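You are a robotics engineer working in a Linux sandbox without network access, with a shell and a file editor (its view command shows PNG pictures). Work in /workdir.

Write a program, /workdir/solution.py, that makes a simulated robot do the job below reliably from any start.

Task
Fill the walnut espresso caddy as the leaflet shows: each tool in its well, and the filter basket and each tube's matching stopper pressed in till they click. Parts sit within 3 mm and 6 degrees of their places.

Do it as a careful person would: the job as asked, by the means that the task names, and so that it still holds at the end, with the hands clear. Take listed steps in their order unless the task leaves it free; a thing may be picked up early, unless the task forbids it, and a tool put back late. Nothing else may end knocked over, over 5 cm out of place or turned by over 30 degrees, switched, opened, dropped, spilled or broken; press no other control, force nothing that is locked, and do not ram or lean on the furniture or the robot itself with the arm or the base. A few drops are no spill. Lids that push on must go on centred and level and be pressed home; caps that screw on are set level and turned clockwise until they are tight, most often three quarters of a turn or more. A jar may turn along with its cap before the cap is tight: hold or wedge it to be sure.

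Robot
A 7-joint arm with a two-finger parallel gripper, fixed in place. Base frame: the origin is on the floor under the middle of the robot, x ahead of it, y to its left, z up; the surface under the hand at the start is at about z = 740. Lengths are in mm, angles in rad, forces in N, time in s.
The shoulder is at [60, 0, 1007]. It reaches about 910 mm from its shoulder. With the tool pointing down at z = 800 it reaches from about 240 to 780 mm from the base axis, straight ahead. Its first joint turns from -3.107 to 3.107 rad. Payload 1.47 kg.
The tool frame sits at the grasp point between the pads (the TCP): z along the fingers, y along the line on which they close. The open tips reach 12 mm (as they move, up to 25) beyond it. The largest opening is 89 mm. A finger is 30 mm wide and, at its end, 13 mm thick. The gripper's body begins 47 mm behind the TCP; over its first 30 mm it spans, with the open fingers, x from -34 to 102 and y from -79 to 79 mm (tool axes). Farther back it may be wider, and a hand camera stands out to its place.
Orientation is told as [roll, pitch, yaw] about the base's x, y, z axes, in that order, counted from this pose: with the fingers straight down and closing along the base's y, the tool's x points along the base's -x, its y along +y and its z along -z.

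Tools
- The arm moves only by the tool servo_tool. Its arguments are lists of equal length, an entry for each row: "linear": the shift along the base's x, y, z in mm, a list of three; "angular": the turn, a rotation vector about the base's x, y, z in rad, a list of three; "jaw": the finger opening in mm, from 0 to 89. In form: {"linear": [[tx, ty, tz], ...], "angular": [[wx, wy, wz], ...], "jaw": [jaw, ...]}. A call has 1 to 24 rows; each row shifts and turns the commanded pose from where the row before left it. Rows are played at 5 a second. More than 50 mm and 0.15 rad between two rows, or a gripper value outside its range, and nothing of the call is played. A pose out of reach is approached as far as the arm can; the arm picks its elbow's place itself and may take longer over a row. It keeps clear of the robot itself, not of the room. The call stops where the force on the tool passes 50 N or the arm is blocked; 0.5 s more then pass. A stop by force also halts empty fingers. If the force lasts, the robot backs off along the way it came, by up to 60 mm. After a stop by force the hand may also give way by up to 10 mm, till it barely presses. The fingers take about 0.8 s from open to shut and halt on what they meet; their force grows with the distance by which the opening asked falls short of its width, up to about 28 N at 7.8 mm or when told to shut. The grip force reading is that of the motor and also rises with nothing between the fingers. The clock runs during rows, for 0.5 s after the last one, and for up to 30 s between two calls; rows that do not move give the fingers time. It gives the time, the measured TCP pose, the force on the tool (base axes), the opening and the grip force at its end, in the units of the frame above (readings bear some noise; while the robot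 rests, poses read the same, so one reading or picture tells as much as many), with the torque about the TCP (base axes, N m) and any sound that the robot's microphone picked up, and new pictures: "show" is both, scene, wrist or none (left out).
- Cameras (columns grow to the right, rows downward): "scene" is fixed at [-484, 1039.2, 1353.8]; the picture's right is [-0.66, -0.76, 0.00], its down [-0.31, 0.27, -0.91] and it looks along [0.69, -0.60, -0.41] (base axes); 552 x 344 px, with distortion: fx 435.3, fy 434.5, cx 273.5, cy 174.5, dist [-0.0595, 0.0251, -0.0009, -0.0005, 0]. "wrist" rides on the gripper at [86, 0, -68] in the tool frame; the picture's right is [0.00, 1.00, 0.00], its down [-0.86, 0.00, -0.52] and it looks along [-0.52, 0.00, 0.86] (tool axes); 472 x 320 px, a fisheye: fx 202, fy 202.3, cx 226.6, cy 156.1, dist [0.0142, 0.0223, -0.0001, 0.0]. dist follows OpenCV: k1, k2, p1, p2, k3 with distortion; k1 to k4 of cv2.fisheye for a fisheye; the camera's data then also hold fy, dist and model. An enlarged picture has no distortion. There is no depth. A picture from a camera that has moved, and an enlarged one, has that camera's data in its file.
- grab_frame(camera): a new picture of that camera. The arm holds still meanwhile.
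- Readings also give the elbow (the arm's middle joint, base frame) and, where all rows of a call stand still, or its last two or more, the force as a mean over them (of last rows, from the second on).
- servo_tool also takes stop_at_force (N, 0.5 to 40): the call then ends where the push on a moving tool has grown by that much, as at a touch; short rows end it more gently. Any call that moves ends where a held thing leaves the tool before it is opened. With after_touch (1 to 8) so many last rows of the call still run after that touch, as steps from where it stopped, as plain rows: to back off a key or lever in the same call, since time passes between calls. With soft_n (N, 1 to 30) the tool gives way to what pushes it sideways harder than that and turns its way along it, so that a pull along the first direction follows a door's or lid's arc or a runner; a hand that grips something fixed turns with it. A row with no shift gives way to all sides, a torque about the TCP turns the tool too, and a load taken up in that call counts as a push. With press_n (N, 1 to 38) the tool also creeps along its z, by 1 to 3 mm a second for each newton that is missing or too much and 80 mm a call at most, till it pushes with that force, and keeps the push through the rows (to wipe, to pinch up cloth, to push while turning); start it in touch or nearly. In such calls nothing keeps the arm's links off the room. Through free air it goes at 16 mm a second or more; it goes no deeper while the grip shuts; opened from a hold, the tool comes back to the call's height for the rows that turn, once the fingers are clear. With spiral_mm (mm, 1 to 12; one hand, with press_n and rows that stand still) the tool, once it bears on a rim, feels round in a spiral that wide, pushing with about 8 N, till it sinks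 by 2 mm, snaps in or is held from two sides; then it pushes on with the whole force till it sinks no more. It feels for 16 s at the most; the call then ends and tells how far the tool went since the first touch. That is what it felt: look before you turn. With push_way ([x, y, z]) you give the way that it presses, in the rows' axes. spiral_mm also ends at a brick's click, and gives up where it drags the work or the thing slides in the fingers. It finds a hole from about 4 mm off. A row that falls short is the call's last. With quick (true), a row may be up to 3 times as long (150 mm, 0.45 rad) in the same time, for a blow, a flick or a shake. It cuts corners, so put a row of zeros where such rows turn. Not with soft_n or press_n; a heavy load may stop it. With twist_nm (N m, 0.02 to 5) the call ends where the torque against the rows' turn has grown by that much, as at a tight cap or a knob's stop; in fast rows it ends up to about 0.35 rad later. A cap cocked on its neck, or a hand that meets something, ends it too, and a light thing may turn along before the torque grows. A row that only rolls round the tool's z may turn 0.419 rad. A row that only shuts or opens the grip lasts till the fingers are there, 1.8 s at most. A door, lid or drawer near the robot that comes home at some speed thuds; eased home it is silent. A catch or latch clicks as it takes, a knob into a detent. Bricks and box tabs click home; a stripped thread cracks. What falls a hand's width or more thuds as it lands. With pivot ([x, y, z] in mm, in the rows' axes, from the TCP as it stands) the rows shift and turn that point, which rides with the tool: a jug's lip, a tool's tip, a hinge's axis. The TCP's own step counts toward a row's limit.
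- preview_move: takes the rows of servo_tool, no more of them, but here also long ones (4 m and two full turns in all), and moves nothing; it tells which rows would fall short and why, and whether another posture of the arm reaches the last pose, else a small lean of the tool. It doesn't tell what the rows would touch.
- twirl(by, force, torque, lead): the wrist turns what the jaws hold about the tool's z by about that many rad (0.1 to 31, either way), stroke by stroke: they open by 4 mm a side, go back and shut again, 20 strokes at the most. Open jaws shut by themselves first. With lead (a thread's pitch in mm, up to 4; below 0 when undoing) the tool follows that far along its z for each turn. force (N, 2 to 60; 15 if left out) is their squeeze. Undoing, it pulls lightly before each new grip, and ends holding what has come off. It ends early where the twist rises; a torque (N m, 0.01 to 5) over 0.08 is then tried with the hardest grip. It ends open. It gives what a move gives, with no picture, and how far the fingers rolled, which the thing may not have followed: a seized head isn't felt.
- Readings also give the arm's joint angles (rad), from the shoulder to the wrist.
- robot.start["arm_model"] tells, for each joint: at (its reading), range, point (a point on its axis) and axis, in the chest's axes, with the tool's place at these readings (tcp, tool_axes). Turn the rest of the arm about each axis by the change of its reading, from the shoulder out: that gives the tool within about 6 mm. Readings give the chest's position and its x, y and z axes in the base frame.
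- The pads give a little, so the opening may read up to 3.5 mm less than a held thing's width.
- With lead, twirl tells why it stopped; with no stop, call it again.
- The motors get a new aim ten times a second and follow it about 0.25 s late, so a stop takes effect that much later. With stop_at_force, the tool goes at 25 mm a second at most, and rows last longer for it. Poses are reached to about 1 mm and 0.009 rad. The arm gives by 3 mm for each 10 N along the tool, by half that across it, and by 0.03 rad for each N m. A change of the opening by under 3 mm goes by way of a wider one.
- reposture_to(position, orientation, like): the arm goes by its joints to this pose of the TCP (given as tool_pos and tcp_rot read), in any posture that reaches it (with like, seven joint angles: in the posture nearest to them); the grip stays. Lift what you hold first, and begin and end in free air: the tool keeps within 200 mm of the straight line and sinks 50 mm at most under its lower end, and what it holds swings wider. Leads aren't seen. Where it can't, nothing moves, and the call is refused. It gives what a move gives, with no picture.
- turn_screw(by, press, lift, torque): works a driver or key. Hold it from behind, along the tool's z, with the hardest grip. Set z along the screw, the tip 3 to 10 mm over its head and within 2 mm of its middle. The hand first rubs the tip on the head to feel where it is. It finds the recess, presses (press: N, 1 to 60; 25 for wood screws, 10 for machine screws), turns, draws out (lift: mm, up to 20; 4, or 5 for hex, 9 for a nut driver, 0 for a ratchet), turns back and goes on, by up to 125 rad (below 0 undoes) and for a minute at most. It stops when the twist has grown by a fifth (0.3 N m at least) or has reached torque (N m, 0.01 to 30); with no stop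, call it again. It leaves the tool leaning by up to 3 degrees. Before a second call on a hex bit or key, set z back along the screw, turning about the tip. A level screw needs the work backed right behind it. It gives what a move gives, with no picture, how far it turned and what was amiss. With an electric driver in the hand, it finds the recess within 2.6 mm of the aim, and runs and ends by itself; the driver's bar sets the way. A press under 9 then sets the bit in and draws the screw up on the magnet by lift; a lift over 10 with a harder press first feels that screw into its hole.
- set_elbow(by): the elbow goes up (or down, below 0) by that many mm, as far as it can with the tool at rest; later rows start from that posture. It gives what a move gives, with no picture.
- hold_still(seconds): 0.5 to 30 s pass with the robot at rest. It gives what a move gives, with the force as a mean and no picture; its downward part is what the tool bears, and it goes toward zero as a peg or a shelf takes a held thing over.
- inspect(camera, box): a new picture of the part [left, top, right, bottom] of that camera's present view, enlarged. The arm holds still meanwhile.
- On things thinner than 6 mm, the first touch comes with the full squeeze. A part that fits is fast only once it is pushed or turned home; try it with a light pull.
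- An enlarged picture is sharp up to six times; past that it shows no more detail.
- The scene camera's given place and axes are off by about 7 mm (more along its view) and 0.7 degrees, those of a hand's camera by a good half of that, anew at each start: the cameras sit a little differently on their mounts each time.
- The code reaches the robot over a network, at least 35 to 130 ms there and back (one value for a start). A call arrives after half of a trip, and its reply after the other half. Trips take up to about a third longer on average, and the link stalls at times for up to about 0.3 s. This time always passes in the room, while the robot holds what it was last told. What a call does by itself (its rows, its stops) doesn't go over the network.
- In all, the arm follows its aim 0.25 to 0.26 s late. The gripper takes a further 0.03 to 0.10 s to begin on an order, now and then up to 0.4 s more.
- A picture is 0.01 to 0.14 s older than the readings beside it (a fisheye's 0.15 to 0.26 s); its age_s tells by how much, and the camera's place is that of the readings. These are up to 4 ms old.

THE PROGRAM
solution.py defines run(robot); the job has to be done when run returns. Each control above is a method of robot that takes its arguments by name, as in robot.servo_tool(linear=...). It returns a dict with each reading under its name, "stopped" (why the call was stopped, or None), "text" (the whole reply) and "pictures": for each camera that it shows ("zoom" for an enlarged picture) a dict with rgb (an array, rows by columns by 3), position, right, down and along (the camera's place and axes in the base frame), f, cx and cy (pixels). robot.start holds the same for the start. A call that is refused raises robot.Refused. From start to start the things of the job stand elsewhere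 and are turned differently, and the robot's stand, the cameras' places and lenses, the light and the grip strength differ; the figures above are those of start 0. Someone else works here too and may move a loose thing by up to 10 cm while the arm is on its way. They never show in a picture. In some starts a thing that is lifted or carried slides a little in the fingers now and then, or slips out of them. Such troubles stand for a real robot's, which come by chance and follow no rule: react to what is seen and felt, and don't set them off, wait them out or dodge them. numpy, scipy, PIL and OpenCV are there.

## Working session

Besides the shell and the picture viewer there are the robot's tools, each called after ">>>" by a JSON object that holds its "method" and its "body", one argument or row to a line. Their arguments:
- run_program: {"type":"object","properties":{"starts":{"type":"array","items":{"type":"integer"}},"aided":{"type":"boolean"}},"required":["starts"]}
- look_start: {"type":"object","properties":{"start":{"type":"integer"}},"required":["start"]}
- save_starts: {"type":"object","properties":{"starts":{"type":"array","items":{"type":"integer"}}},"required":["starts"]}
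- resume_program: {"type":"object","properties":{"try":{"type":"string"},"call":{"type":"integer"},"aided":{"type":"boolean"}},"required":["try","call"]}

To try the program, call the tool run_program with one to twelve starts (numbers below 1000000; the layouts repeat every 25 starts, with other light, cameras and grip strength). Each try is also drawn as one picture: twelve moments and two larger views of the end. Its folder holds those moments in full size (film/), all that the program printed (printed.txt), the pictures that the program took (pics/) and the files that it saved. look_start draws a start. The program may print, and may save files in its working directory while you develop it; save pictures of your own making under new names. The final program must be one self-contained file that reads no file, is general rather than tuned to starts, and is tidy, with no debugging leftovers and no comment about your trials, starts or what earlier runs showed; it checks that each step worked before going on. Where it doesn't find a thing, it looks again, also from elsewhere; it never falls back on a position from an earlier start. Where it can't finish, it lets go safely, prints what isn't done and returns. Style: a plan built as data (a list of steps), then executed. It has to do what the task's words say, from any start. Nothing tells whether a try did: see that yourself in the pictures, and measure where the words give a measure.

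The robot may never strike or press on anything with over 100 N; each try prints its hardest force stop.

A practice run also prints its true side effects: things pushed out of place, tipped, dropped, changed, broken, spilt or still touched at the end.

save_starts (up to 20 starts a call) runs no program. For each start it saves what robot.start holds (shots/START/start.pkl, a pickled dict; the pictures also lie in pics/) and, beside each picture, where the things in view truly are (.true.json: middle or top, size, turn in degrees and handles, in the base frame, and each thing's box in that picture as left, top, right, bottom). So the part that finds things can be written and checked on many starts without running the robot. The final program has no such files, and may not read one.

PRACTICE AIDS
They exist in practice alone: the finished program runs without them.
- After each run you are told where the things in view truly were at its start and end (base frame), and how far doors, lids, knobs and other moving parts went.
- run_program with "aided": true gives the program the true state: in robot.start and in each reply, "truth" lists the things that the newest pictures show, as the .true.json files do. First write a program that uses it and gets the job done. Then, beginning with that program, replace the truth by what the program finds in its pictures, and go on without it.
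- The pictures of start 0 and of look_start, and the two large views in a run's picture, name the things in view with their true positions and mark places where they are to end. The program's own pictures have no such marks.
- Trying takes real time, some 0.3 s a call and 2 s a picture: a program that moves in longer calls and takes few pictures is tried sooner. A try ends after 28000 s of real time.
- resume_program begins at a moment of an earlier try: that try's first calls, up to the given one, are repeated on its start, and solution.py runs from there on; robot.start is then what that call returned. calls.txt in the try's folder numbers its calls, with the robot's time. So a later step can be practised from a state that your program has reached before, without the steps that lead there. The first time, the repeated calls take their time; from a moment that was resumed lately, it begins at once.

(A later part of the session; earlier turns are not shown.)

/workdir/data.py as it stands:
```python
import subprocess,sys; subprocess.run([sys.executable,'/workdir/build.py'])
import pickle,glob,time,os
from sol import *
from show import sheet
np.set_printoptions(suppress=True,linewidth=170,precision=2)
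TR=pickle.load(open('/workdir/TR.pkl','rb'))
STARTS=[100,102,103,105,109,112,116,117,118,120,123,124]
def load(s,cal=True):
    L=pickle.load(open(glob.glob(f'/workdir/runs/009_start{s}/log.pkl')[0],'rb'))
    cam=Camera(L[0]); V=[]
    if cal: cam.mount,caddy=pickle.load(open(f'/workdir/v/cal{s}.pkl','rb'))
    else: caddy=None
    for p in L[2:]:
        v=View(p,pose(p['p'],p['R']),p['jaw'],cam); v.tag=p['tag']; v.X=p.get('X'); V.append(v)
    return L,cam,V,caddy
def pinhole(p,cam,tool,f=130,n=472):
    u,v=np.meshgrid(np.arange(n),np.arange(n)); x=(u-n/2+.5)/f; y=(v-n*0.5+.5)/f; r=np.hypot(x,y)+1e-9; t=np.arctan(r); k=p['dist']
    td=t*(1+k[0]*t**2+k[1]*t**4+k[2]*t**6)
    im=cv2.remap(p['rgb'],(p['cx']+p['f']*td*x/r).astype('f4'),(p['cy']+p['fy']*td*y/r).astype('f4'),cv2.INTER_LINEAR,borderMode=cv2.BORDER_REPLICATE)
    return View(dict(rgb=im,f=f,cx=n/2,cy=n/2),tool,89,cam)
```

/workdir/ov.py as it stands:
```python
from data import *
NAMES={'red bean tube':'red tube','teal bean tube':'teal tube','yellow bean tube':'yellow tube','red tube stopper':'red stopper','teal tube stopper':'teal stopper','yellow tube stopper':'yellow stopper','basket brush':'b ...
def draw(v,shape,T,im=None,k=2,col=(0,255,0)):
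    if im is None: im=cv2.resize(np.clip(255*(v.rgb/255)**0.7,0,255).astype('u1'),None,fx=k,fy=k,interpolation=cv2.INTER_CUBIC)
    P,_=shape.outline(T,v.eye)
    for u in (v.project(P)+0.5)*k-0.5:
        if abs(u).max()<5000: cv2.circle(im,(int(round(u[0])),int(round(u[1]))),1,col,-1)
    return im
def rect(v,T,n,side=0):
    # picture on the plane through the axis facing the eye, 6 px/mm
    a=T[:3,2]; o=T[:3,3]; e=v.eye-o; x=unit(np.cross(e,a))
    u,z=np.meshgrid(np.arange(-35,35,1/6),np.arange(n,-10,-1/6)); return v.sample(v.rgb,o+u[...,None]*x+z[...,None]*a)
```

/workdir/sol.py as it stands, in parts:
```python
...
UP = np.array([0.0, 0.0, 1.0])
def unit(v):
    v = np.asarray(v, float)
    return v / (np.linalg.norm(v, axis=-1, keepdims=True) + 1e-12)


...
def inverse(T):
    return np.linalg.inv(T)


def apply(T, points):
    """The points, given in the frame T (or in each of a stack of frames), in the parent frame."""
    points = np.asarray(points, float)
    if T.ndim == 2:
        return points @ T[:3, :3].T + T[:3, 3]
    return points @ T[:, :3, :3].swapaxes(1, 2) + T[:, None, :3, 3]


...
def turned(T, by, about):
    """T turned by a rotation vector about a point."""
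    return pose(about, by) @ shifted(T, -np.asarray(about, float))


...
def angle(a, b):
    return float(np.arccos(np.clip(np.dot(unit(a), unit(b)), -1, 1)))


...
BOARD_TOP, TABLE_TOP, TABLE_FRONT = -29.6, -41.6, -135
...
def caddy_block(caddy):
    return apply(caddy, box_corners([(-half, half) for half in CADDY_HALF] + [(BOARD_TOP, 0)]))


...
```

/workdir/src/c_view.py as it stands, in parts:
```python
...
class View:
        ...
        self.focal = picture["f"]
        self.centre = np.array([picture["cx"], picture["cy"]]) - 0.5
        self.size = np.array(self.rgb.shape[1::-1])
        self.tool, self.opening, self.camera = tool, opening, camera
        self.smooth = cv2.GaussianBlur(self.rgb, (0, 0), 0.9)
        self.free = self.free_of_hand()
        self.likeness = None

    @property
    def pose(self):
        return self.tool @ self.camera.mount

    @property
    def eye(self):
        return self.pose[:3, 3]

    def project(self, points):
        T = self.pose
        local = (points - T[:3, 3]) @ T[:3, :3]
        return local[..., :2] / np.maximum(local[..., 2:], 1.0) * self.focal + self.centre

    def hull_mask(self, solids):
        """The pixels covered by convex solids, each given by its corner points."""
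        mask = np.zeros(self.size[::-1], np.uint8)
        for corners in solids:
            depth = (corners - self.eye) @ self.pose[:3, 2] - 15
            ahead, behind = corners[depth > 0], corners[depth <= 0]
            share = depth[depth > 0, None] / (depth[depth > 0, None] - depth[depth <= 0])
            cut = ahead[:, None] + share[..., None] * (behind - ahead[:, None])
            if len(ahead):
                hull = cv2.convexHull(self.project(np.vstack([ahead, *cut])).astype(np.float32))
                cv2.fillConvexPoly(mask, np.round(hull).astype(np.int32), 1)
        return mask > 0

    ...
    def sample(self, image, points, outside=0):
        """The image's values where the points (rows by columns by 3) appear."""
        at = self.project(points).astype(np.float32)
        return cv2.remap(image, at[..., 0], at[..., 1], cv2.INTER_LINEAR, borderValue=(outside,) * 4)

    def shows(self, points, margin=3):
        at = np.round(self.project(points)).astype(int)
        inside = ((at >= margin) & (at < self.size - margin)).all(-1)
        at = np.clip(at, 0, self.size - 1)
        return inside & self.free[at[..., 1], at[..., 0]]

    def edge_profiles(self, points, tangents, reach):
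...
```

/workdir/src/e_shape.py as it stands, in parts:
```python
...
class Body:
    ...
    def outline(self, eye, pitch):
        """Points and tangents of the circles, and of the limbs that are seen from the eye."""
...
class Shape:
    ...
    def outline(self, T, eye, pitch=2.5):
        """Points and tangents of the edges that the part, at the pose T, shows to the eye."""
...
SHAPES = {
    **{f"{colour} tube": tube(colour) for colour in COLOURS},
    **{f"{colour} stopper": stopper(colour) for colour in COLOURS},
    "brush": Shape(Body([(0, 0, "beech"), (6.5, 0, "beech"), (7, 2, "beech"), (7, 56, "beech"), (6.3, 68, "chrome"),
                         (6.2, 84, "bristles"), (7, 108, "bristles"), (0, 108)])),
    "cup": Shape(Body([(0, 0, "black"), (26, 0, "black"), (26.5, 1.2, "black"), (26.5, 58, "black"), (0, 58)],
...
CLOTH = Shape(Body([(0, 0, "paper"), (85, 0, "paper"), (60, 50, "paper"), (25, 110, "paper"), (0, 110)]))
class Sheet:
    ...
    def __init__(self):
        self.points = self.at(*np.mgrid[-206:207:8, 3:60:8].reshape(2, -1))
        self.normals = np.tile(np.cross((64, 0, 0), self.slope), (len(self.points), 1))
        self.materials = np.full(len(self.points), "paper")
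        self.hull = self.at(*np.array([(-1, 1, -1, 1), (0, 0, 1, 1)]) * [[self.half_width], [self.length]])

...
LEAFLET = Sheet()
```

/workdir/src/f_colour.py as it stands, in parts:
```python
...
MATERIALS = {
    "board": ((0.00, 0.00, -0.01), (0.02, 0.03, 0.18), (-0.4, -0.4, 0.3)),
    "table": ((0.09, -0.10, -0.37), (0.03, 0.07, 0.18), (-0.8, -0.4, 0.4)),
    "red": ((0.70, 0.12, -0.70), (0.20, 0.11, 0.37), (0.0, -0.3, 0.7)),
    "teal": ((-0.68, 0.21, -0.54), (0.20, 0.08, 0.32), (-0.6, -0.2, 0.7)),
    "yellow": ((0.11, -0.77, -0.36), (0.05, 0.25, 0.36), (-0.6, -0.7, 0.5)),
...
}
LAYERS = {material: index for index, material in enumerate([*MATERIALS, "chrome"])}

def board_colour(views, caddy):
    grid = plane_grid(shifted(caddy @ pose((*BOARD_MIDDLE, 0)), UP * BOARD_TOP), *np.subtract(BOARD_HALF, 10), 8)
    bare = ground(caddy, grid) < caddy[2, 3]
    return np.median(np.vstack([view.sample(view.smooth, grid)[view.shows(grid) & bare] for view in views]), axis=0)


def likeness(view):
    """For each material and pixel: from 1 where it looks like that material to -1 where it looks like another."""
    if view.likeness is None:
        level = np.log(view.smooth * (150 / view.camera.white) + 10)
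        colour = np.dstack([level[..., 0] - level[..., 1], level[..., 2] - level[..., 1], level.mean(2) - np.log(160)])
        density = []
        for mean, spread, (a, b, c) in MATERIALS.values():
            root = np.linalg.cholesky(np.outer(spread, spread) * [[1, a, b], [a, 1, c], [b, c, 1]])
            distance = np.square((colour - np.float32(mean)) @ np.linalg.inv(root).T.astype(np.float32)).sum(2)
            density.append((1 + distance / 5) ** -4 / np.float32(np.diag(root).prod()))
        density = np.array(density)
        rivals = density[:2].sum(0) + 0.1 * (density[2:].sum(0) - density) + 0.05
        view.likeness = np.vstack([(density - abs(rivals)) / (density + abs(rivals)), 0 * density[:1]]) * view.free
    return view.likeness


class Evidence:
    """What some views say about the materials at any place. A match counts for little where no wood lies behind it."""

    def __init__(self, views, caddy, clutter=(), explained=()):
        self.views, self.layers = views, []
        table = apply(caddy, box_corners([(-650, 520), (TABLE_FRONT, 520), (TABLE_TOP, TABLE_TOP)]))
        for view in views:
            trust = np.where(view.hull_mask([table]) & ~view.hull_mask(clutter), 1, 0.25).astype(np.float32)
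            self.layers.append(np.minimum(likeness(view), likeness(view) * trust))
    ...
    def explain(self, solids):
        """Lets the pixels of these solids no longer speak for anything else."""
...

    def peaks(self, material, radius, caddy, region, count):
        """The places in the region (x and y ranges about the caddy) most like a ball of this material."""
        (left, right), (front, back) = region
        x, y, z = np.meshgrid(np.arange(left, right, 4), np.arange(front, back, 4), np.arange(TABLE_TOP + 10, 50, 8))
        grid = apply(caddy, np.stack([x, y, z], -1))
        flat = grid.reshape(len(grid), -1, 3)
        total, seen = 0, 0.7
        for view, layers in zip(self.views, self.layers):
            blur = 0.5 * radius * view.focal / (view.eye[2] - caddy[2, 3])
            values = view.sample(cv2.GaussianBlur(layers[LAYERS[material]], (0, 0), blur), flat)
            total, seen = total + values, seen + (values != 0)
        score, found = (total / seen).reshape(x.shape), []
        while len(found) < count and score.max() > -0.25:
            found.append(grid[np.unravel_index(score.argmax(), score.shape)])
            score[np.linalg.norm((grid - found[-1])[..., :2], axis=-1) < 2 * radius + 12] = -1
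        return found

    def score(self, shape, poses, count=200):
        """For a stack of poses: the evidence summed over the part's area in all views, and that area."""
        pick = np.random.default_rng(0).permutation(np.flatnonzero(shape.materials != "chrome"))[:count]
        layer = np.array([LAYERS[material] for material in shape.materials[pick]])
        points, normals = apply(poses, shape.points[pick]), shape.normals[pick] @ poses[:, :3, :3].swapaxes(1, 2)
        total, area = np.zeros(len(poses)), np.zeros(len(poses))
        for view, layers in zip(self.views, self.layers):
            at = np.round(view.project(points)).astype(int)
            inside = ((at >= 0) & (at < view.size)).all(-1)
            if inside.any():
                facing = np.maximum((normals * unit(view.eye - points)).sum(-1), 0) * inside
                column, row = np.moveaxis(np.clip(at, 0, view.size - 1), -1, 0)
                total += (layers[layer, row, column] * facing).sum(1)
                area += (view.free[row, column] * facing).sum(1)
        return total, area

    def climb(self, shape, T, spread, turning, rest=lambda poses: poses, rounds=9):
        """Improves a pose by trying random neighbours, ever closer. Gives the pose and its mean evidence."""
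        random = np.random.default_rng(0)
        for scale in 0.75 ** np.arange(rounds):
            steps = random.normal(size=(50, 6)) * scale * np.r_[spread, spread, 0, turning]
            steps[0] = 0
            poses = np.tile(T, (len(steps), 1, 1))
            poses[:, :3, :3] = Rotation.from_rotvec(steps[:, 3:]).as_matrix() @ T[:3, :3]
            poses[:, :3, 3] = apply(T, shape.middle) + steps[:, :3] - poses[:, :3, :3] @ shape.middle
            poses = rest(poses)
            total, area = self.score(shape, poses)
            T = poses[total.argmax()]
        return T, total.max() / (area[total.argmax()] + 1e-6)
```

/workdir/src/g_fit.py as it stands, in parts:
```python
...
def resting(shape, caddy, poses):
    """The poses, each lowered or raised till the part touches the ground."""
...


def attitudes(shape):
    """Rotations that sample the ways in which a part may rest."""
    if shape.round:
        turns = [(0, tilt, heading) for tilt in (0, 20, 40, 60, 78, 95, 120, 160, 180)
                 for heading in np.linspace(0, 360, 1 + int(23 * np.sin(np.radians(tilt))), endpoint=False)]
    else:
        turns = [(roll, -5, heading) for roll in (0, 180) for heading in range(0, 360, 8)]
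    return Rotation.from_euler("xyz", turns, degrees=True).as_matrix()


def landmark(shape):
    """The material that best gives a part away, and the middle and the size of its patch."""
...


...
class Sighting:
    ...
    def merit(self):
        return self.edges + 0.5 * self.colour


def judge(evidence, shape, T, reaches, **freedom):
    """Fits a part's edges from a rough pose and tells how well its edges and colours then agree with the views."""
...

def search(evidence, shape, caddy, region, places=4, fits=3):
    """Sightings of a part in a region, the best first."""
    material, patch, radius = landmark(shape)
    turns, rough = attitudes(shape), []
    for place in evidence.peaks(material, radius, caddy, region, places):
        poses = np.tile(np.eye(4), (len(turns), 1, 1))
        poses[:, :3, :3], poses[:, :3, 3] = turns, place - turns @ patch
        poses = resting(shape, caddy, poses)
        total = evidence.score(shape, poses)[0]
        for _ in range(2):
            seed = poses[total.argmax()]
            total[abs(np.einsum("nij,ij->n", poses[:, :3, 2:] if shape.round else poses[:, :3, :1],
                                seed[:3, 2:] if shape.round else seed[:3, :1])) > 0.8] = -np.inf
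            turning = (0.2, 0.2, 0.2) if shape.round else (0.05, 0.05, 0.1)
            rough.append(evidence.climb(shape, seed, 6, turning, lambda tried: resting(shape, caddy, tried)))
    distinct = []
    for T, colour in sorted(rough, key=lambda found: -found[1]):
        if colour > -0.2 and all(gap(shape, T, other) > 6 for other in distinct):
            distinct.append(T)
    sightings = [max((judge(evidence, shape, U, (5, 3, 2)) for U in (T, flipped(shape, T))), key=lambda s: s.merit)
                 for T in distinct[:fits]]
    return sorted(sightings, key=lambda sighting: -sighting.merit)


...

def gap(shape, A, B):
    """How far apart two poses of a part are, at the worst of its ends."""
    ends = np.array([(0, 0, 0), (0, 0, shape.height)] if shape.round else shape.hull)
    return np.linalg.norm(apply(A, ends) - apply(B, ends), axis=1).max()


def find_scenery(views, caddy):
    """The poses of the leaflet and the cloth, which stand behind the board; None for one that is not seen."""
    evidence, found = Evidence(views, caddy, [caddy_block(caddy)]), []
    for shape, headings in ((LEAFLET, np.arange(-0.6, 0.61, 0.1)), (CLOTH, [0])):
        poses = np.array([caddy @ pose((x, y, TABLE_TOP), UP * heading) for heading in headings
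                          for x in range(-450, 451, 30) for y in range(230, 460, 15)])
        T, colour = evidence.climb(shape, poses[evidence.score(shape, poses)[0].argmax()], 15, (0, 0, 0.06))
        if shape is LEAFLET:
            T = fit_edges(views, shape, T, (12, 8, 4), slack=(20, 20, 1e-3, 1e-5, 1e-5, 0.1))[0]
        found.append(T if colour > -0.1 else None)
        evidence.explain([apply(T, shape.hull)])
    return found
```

View /workdir/v/a.png

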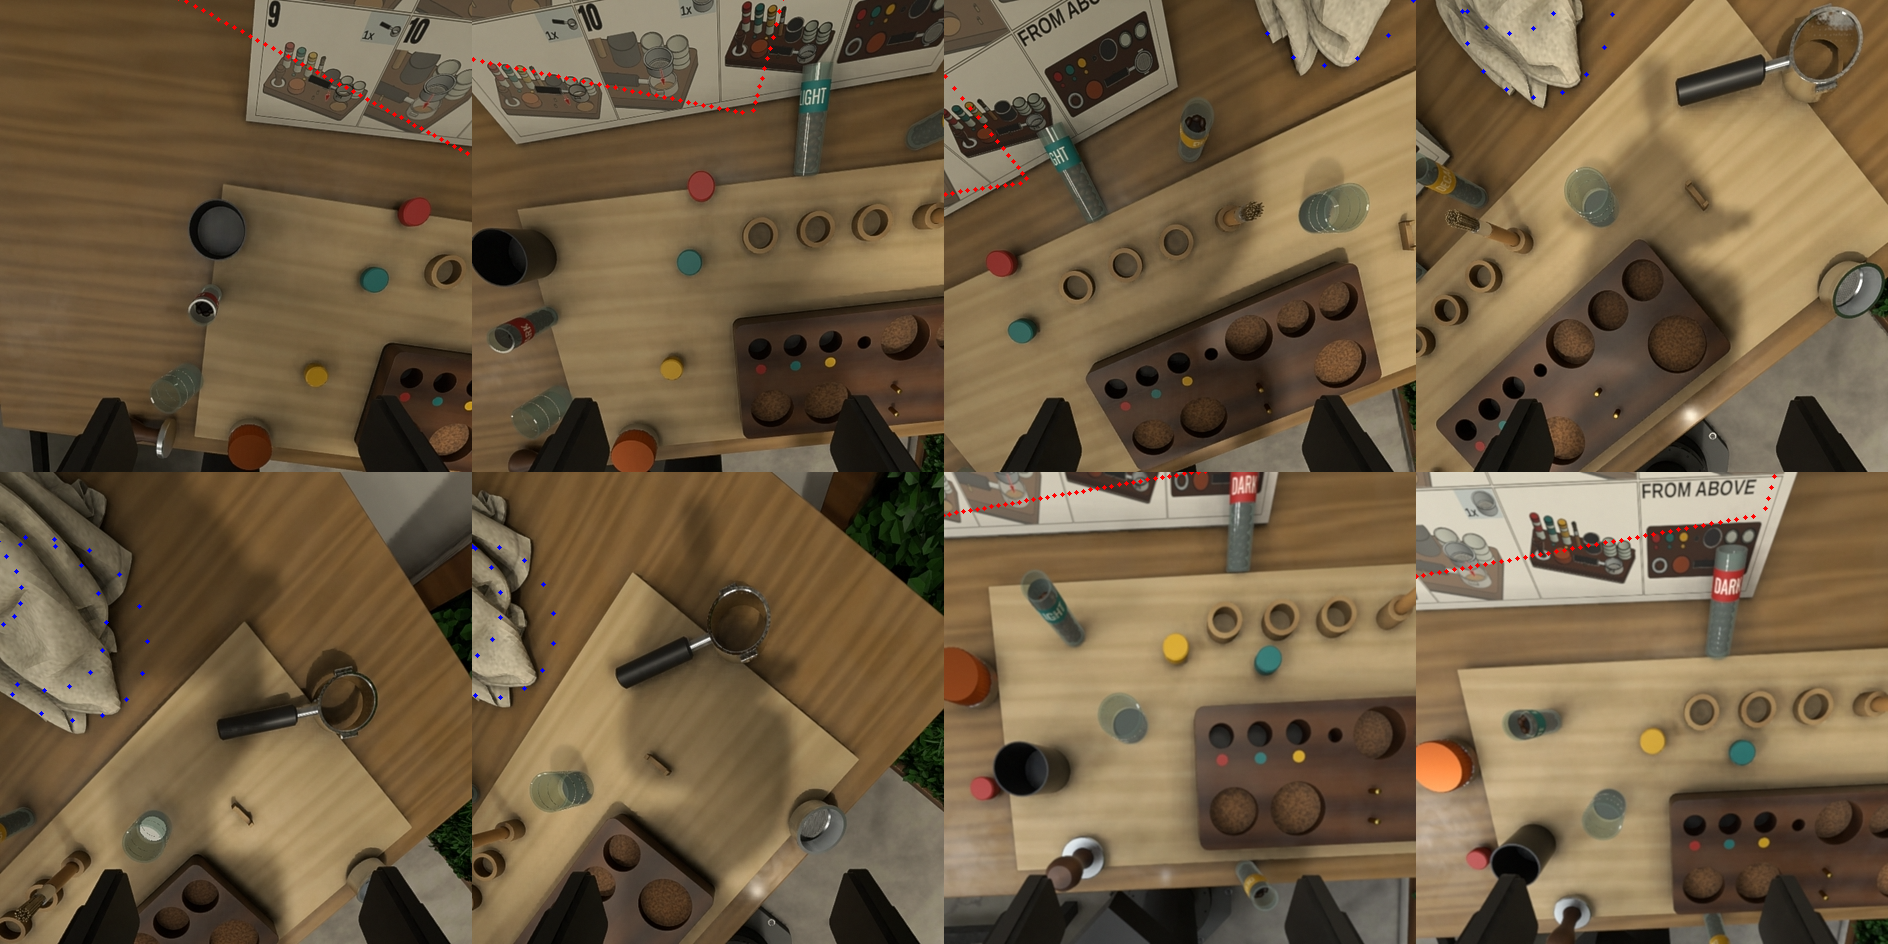

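```bash
cd /workdir && python3 - <<'EOF'
s=open('src/f_colour.py').read()
i=s.index('def likeness(view)'); j=s.index('class Evidence')
s=s[:i]+'''def likeness(view):
    """For each material and pixel: from 1 where it looks like that material to -1 where it looks like another."""
    if view.likeness is None:
        red, green, blue = cv2.split(np.log(view.smooth * np.float32(150 / view.camera.white) + 10))
        colour = np.reshape([red - green, blue - green, (red + green + blue) / 3 - np.float32(np.log(160))], (3, -1))
        density = []
        for mean, spread, (a, b, c) in MATERIALS.values():
            root = np.linalg.cholesky(np.outer(spread, spread) * [[1, a, b], [a, 1, c], [b, c, 1]]).astype(np.float32)
            distance = np.square(np.linalg.inv(root) @ (colour - np.float32(mean)[:, None])).sum(0)
            density.append(1 / np.square(np.square(1 + distance / 5)) / np.diag(root).prod())
        density = np.reshape(density, (-1, *red.shape))
        rivals = density[:2].sum(0) + 0.1 * (density.sum(0) - density) + 0.05
        view.likeness = (density - rivals) / (density + rivals) * view.free
    return view.likeness


'''+s[j:]
s=s.replace('enumerate([*MATERIALS, "chrome"])','enumerate(MATERIALS)')
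i=s.index('    def peaks'); j=s.index('    def climb')
s=s[:i]+'''    def peaks(self, material, radius, caddy, region, count):
        """The places in the region (x and y ranges about the caddy) most like a ball of this material."""
        (left, right), (front, back) = region
        x, y, z = np.meshgrid(np.arange(left, right, 5), np.arange(front, back, 5), np.arange(TABLE_TOP + 11, 45, 10))
        grid = apply(caddy, np.stack([x, y, z], -1).reshape(len(x), -1, 3)).astype(np.float32)
        total, seen = 0, 0.7
        for view, layers in zip(self.views, self.layers):
            blur = max(int(1.5 * radius * view.focal / (view.eye[2] - caddy[2, 3])), 1)
            values = view.sample(cv2.blur(layers[LAYERS[material]], (blur, blur)), grid)
            total, seen = total + values, seen + (values != 0)
        score, grid, found = (total / seen).ravel(), grid.reshape(-1, 3), []
        while len(found) < count and score.max() > -0.25:
            found.append(grid[score.argmax()])
            score[np.hypot(*(grid - found[-1]).T[:2]) < 2 * radius + 12] = -1
        return found

    def score(self, shape, poses, count=200):
        """For a stack of poses: the evidence summed over the part's area in all views, and that area."""
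        pick = np.random.default_rng(0).permutation(np.flatnonzero(shape.materials != "chrome"))[:count]
        layer = np.array([LAYERS[material] for material in shape.materials[pick]])
        points = np.c_[shape.points[pick], np.ones(len(pick))].T.astype(np.float32)
        middles = apply(poses, [shape.middle])[:, 0]
        total, area = np.zeros(len(poses)), np.zeros(len(poses))
        for view, layers in zip(self.views, self.layers):
            if not view.frames(middles, -60 - shape.reach).any():
                continue
            x, y, depth = ((view.matrix @ poses).astype(np.float32) @ points).swapaxes(0, 1)
            column, row = ((v / np.maximum(depth, 1) + 0.5).astype(np.int32) for v in (x, y))
            inside = (column > 0) & (column < view.size[0]) & (row > 0) & (row < view.size[1]) & (depth > 1)
            pixel = (row * view.size[0] + column) * inside
            toward = np.einsum("ni,nij->nj", unit(view.eye - middles), poses[:, :3, :3])
            facing = np.maximum(toward @ shape.normals[pick].T, 0) * inside
            total += (layers.ravel()[pixel + layer * view.free.size] * facing).sum(1)
            area += (view.free.ravel()[pixel] * facing).sum(1)
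        return total, area

'''+s[j:]
open('src/f_colour.py','w').write(s)

s=open('src/c_view.py').read()
i=s.index('    def project'); j=s.index('    def hull_mask')
s=s[:i]+'''    @property
    def matrix(self):
        lens = np.array([[self.focal, 0, self.centre[0], 0], [0, self.focal, self.centre[1], 0], [0, 0, 1, 0]])
        return lens @ inverse(self.pose)

    def project(self, points):
        matrix = self.matrix
        x, y, depth = matrix[:, :3] @ points.reshape(-1, 3).T + matrix[:, 3:]
        at = np.where(depth > 1, [x, y] / np.maximum(depth, 1), -1e4)
        return at.T.reshape(*points.shape[:-1], 2)

'''+s[j:]
s=s.replace('''    def shows(self, points, margin=3):
        at = np.round(self.project(points)).astype(int)
        inside = ((at >= margin) & (at < self.size - margin)).all(-1)
        at = np.clip(at, 0, self.size - 1)
        return inside & self.free[at[..., 1], at[..., 0]]
''','''    def frames(self, points, margin):
        column, row = np.moveaxis(self.project(points), -1, 0)
        return (np.minimum(column, row) >= margin) & (column < self.size[0] - margin) & (row < self.size[1] - margin)

    def shows(self, points, margin=3):
        """Which points lie in the picture and clear of the fingers."""
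        inside = self.frames(points, margin)
        column, row = np.moveaxis(self.project(points), -1, 0).astype(int) * inside
        return inside & self.free[row, column]
''')
open('src/c_view.py','w').write(s)

s=open('src/e_shape.py').read()
i=s.index('        self.points = self.at('); j=s.index('        self.hull = self.at(')
s=s[:i]+'''        edge, _ = self.outline(np.eye(4), None)
        inward = np.where(edge[:, 2:] > 0, np.outer(-np.sign(edge[:, 0]), (1, 0, 0)), self.slope)
        self.points = np.vstack([edge + 6 * inward, edge - 8 * inward])
        self.normals = np.tile(np.cross((1, 0, 0), self.slope), (len(self.points), 1))
        self.materials = np.repeat(["paper", "table"], len(edge))
'''+s[j:]
open('src/e_shape.py','w').write(s)
s=open('src/g_fit.py').read()
s=s.replace("for x in range(-450, 451, 30) for y in range(230, 460, 15)]","for x in range(-450, 451, 20) for y in range(230, 460, 8)]").replace("np.arange(-0.6, 0.61, 0.1)","np.arange(-0.5, 0.51, 0.05)")
s=s.replace("found.append(T if colour > -0.1 else None)","found.append(T if colour > -0.2 else None)")
s=s.replace("        return self.edges + 0.5 * self.colour","        return self.edges + 0.5 * self.colour - 0.08 * (self.pose[2, 2] < -0.5)")
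s+='''SEARCH_ORDER = ("leveller", "cup", "red tube", "teal tube", "yellow tube", "red stopper", "teal stopper", "yellow stopper",
                "portafilter", "tamper", "basket", "glass", "glass", "brush")


'''
open('src/g_fit.py','w').write(s)
EOF
cat > t8.py <<'EOF'
from ov import *
ALL=pickle.load(open('v/all.pkl','rb'))
for s in eval(sys.argv[1]):
    L,cam,V,C=load(s); V=[v for v in V if v.tag in('cal','survey')]; cam.white=board_colour(V,C).astype('f4'); t=time.time()
    lf,cl=find_scenery(V,C); f=lambda T: None if T is None else ((inverse(C)@T)[:2,3].round(),round(np.degrees(np.arctan2(*(inverse(C)@T)[1::-1,0]))))
    print('START',s,f(lf),f(cl),round(time.time()-t,1))
    E=Evidence(V,C,[caddy_block(C)]+[apply(T,sh.hull) for T,sh in((lf,LEAFLET),(cl,CLOTH)) if T is not None]); out=[]
    for n in SEARCH_ORDER:
        sh=SHAPES[n]; R=search(E,sh,C,((-560,480),(-150,400)))
        g=[min(gap(sh,r.pose,T) for m,T in ALL[s] if m==n) for r in R]
        if not R or g[0]>5 or R[0].merit<0.65 or any(r.merit>0.55 and x>30 for r,x in zip(R,g)):
            print('  %-15s'%n,' | '.join('%5.1f c%.2f e%.2f'%(x,r.colour,r.edges) for x,r in zip(g,R)))
        if R and R[0].merit>0.6: E.explain([apply(R[0].pose,sh.hull)])
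    print(round(time.time()-t,1))
EOF
cat > par.sh <<'EOF'
export OMP_NUM_THREADS=1 OPENBLAS_NUM_THREADS=1
python3 $1 "$2[::2]" > v/o1.txt 2>&1 & sleep 2; python3 $1 "$2[1::2]" > v/o2.txt 2>&1; wait; cat v/o1.txt v/o2.txt
EOF
bash par.sh t8.py STARTS
```

```text
START 100 (array([-178.,  308.]), -9) (array([237., 339.]), 7) 9.8
  brush             2.3 c0.28 e0.49 | 512.9 c0.00 e0.04 | 475.1 c-0.08 e0.06
39.2
START 103 (array([-162.,  337.]), 2) (array([234., 338.]), 9) 10.2
  red stopper      17.6 c0.52 e0.44 | 571.0 c0.12 e0.00 | 573.8 c0.04 e0.00
  portafilter      71.9 c0.53 e0.45 | 251.5 c0.52 e0.25 | 233.9 c0.23 e0.14
  glass             1.1 c0.85 e0.72 |   1.1 c0.83 e0.71 |  35.2 c0.61 e0.32
  glass            35.2 c0.61 e0.32 |  41.1 c0.59 e0.27 | 252.5 c-0.20 e0.13
40.0
START 109 (array([-281.,  279.]), -1) (array([236., 340.]), 7) 9.5
  yellow tube     332.8 c0.17 e0.08 | 357.0 c0.17 e0.00 | 492.7 c0.16 e0.00
  glass             2.7 c0.76 e0.68 |   2.5 c0.76 e0.46 |  37.0 c0.63 e0.30
  brush             2.0 c0.24 e0.48
39.7
START 116 (array([-155.,  292.]), 2) (array([235., 340.]), 10) 8.4
  portafilter      72.9 c0.34 e0.44 | 253.0 c0.39 e0.27 | 257.0 c0.32 e0.18
  tamper            7.0 c0.81 e0.45 |  17.6 c0.43 e0.35 | 481.6 c0.17 e0.15
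40.0
START 118 (array([-112.,  306.]), 5) (array([236., 340.]), 8) 8.9
  portafilter       1.3 c0.55 e0.62 | 250.0 c0.66 e0.29 |  73.5 c0.57 e0.34
  glass             1.3 c0.62 e0.59 |  25.8 c0.50 e0.38 |  44.3 c0.61 e0.25
  glass            25.8 c0.50 e0.38 |  44.3 c0.61 e0.25 | 460.0 c0.23 e0.00
43.8
START 123 (array([-182.,  328.]), -2) (array([236., 338.]), 7) 8.8
  glass            17.7 c0.62 e0.29 |  14.8 c0.44 e0.28 | 262.3 c0.32 e0.00
  brush             1.5 c0.28 e0.48 | 544.5 c0.22 e0.04 | 496.4 c0.20 e0.03
35.1
START 102 (array([-121.,  311.]), 8) (array([240., 340.]), 8) 8.8
  red tube          2.2 c0.32 e0.46 | 401.9 c0.17 e0.00 | 418.2 c0.13 e0.00
  tamper           84.0 c0.74 e0.19 |  41.1 c0.17 e0.15 | 522.4 c0.22 e0.13
  brush             1.7 c0.27 e0.46
37.8
START 105 (array([-149.,  299.]), 11) (array([234., 338.]), 11) 10.3
  yellow stopper   19.9 c0.76 e0.45 |  11.3 c0.73 e0.44 | 493.2 c0.00 e0.00
  portafilter       5.1 c0.39 e0.52 |  75.6 c0.46 e0.28 | 250.1 c0.38 e0.18
  brush             2.1 c0.31 e0.49 | 519.1 c-0.01 e0.05 | 474.4 c-0.41 e0.22
39.8
START 112 (array([-193.,  301.]), 7) (array([234., 339.]), 10) 9.5
  red stopper      10.9 c0.40 e0.38 | 312.1 c0.00 e0.00 | 310.3 c0.00 e0.00
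  portafilter      73.5 c0.71 e0.44 | 252.7 c0.57 e0.22 | 255.7 c0.47 e0.18
  brush             2.0 c0.24 e0.45 | 430.8 c-0.05 e0.26 | 420.1 c-0.08 e0.17
42.4
START 117 (array([-145.,  336.]), 3) (array([235., 338.]), 8) 8.6
  tamper           78.5 c0.61 e0.26 | 461.1 c0.21 e0.14 | 526.4 c0.20 e0.14
  brush             1.5 c0.19 e0.48 | 473.8 c-0.15 e0.07
38.4
START 120 (array([-168.,  314.]), -7) (array([237., 339.]), 9) 9.1
  tamper           66.0 c0.63 e0.28 | 303.4 c0.21 e0.14 | 335.4 c0.19 e0.14
  brush             1.9 c0.20 e0.46 | 702.7 c0.00 e0.00 | 701.5 c0.00 e0.00
44.8
START 124 (array([-105.,  317.]), 2) (array([236., 339.]), 8) 8.8
  red stopper      18.4 c0.79 e0.50 |  20.5 c0.80 e0.47 | 476.0 c0.00 e0.00
  yellow stopper   17.9 c0.59 e0.46 |  18.1 c0.57 e0.41 | 526.5 c0.00 e0.00
  brush             1.9 c0.27 e0.50 | 418.4 c0.11 e0.21 | 429.7 c-0.00 e0.18
36.3
```

```bash
cd /workdir && python3 - <<'EOF'
s=open('src/g_fit.py').read()
i=s.index('def search('); j=s.index('def gap(')
s=s[:i]+'''def search(evidence, shape, caddy, region, places, seeds):
    """Sightings of a part in a region, the best first. It tries so many places, and so many attitudes at each."""
    material, patch, radius = landmark(shape)
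    turns, rough = attitudes(shape), []
    pointing, turning = (turns[:, :, 2], (0.15, 0.15, 0.15)) if shape.round else (turns[:, :, 0], (0.04, 0.04, 0.1))
    for place in evidence.peaks(material, radius, caddy, region, places):
        poses = np.tile(np.eye(4), (len(turns), 1, 1))
        poses[:, :3, :3], poses[:, :3, 3] = turns, place - turns @ patch
        poses = resting(shape, caddy, poses)
        total = evidence.score(shape, poses)[0] - 1e9 * (turns[:, 2, 2] < -0.7)
        for best in [total.argmax()] * (not shape.round) or [0]:
            total[best] = np.inf
        for _ in range(seeds):
            best = total.argmax()
            total[pointing @ pointing[best] > 0.7] = -np.inf
            rough.append(evidence.climb(shape, poses[best], 6, turning, lambda tried: resting(shape, caddy, tried)))
    distinct = []
    for T, colour, _ in sorted(rough, key=lambda found: -found[2]):
        if colour > -0.2 and all(gap(shape, T, other) > 5 for other in distinct):
            distinct.append(T)
    sightings = [judge(evidence, shape, T, (5, 3, 2)) for T in distinct[:max(places, seeds)]]
    for sighting in sorted(sightings, key=lambda sighting: -sighting.merit)[:1]:
        about = patch if shape.round else shape.middle
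        for centre in (shape.middle, about):
            sightings.append(judge(evidence, shape, sighting.pose @ turned(np.eye(4), (np.pi, 0, 0), centre), (5, 3, 2)))
    return sorted(sightings, key=lambda sighting: -sighting.merit)


'''+s[j:]
s=s.replace('''        for best in [total.argmax()] * (not shape.round) or [0]:
            total[best] = np.inf
''','''        if shape.round:
            total[0] = np.inf
''').replace('''        about = patch if shape.round else shape.middle
        for centre in (shape.middle, about):
''','''        for centre in (shape.middle, patch):
''').replace("T, colour = evidence.climb","T, colour, _ = evidence.climb").replace("range(-450, 451, 20)","range(-450, 451, 45)").replace("0.08 * (self.pose","0.1 * (self.pose")
open('src/g_fit.py','w').write(s)
s=open('src/f_colour.py').read()
s=s.replace("return T, total.max() / (area[total.argmax()] + 1e-6)","return T, total.max() / (area[total.argmax()] + 1e-6), total.max()").replace("Gives the pose and its mean evidence","Gives it with its mean and total evidence").replace("rounds=9","rounds=8")
open('src/f_colour.py','w').write(s)
EOF
sed -i 's/((-560,480),(-150,400)))/((-560,480),(-150,400)),3,3)/' t8.py
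cat > t10.py <<'EOF'
from ov import *
O=pickle.load(open('v/close.pkl','rb')); M={}
for s in eval(sys.argv[1]):
    L,cam,V,C=load(s); S=[v for v in V if v.tag in('cal','survey')]; cam.white=board_colour(S,C).astype('f4'); lf,cl=find_scenery(S,C); t=time.time(); k=0
    for (s2,i),(n,T,idx) in O.items():
        if s2!=s: continue
        sh=SHAPES[n]; E=Evidence([V[k] for k in idx],C,[caddy_block(C),apply(lf,LEAFLET.hull),apply(cl,CLOTH.hull)]); k+=1
        q=apply(inverse(C)@T,landmark(sh)[1]); R=search(E,sh,C,((q[0]-40,q[0]+40),(q[1]-40,q[1]+40)),1,5)
        g=[gap(sh,r.pose,T) for r in R]; M.setdefault(n.split()[-1],[]).append((R[0].colour,R[0].edges))
        if g[0]>1.5 or any(r.merit>R[0].merit-0.05 and x>4 for r,x in zip(R,g)): print(s,i,'%-15s'%n,round(np.degrees(angle(T[:3,2],UP))),' | '.join('%5.1f c%.2f e%.2f'%(x,r.colour,r.edges) for x,r in zip(g[:4],R)))
    print(s,round((time.time()-t)/k,1))
for n,m in M.items(): print(n,np.min(m,0),np.median(m,0))
EOF
bash par.sh t10.py STARTS
```

```text
100 1.3
103 22 glass           91   0.8 c0.59 e0.76 |  56.7 c0.90 e0.58 |  56.7 c0.90 e0.57 |  56.8 c0.90 e0.57
103 1.3
109 14 red tube        54  14.8 c0.11 e0.26 | 119.7 c-0.01 e0.29 |  95.8 c0.06 e0.20 |  95.4 c-0.07 e0.22
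109 22 glass           89   0.3 c0.55 e0.73 |   0.3 c0.55 e0.73 |  56.3 c0.85 e0.57 |   0.3 c0.47 e0.73
109 24 portafilter     5  25.0 c0.71 e0.19 | 253.0 c0.63 e0.22 |  83.7 c0.70 e0.23 | 251.1 c0.54 e0.17
109 1.3
116 1.4
118 1.3
123 16 cup             26  58.3 c0.61 e0.74 |  58.3 c0.61 e0.74 |   4.5 c0.66 e0.53 |  45.7 c0.70 e0.23
123 24 portafilter     1  16.9 c0.48 e0.24 |  76.9 c0.46 e0.26 |  71.1 c0.43 e0.22 |  44.6 c0.20 e0.13
123 1.4
tube [0.11 0.26] [0.51 0.72]
tamper [0.46 0.61] [0.55 0.63]
leveller [0.87 0.64] [0.87 0.64]
portafilter [0.48 0.19] [0.6  0.59]
brush [0.3  0.58] [0.33 0.59]
cup [0.58 0.74] [0.61 0.76]
glass [0.54 0.7 ] [0.73 0.77]
stopper [0.74 0.69] [0.86 0.72]
basket [0.69 0.7 ] [0.74 0.71]
102 20 portafilter     5 211.6 c0.36 e0.14 |  42.6 c0.37 e0.13 |  24.4 c0.30 e0.13 |  45.3 c0.23 e0.12
102 1.4
105 18 leveller        24   1.7 c0.75 e0.58 |   1.4 c0.78 e0.48 |  19.0 c0.75 e0.40 |  48.0 c0.78 e0.43
105 20 portafilter     6  16.9 c0.07 e0.20 |  45.2 c0.04 e0.19 |  76.9 c0.15 e0.22 | 216.5 c0.06 e0.17
105 1.3
112 1.3
117 1.5
120 26 portafilter     12  73.1 c0.44 e0.29 |  11.9 c0.39 e0.22 |  70.4 c0.38 e0.23 | 215.7 c0.25 e0.17
120 1.4
124 20 portafilter     1  47.9 c0.35 e0.20 | 215.4 c0.27 e0.19 |  89.9 c0.29 e0.19 |  85.5 c0.26 e0.16
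124 1.2
cup [0.59 0.66] [0.77 0.77]
glass [0.66 0.71] [0.79 0.73]
tamper [0.71 0.49] [0.81 0.56]
portafilter [0.07 0.14] [0.4  0.25]
stopper [0.74 0.74] [0.98 0.77]
basket [0.52 0.66] [0.63 0.67]
tube [0.36 0.74] [0.52 0.76]
leveller [0.75 0.58] [0.91 0.7 ]
```

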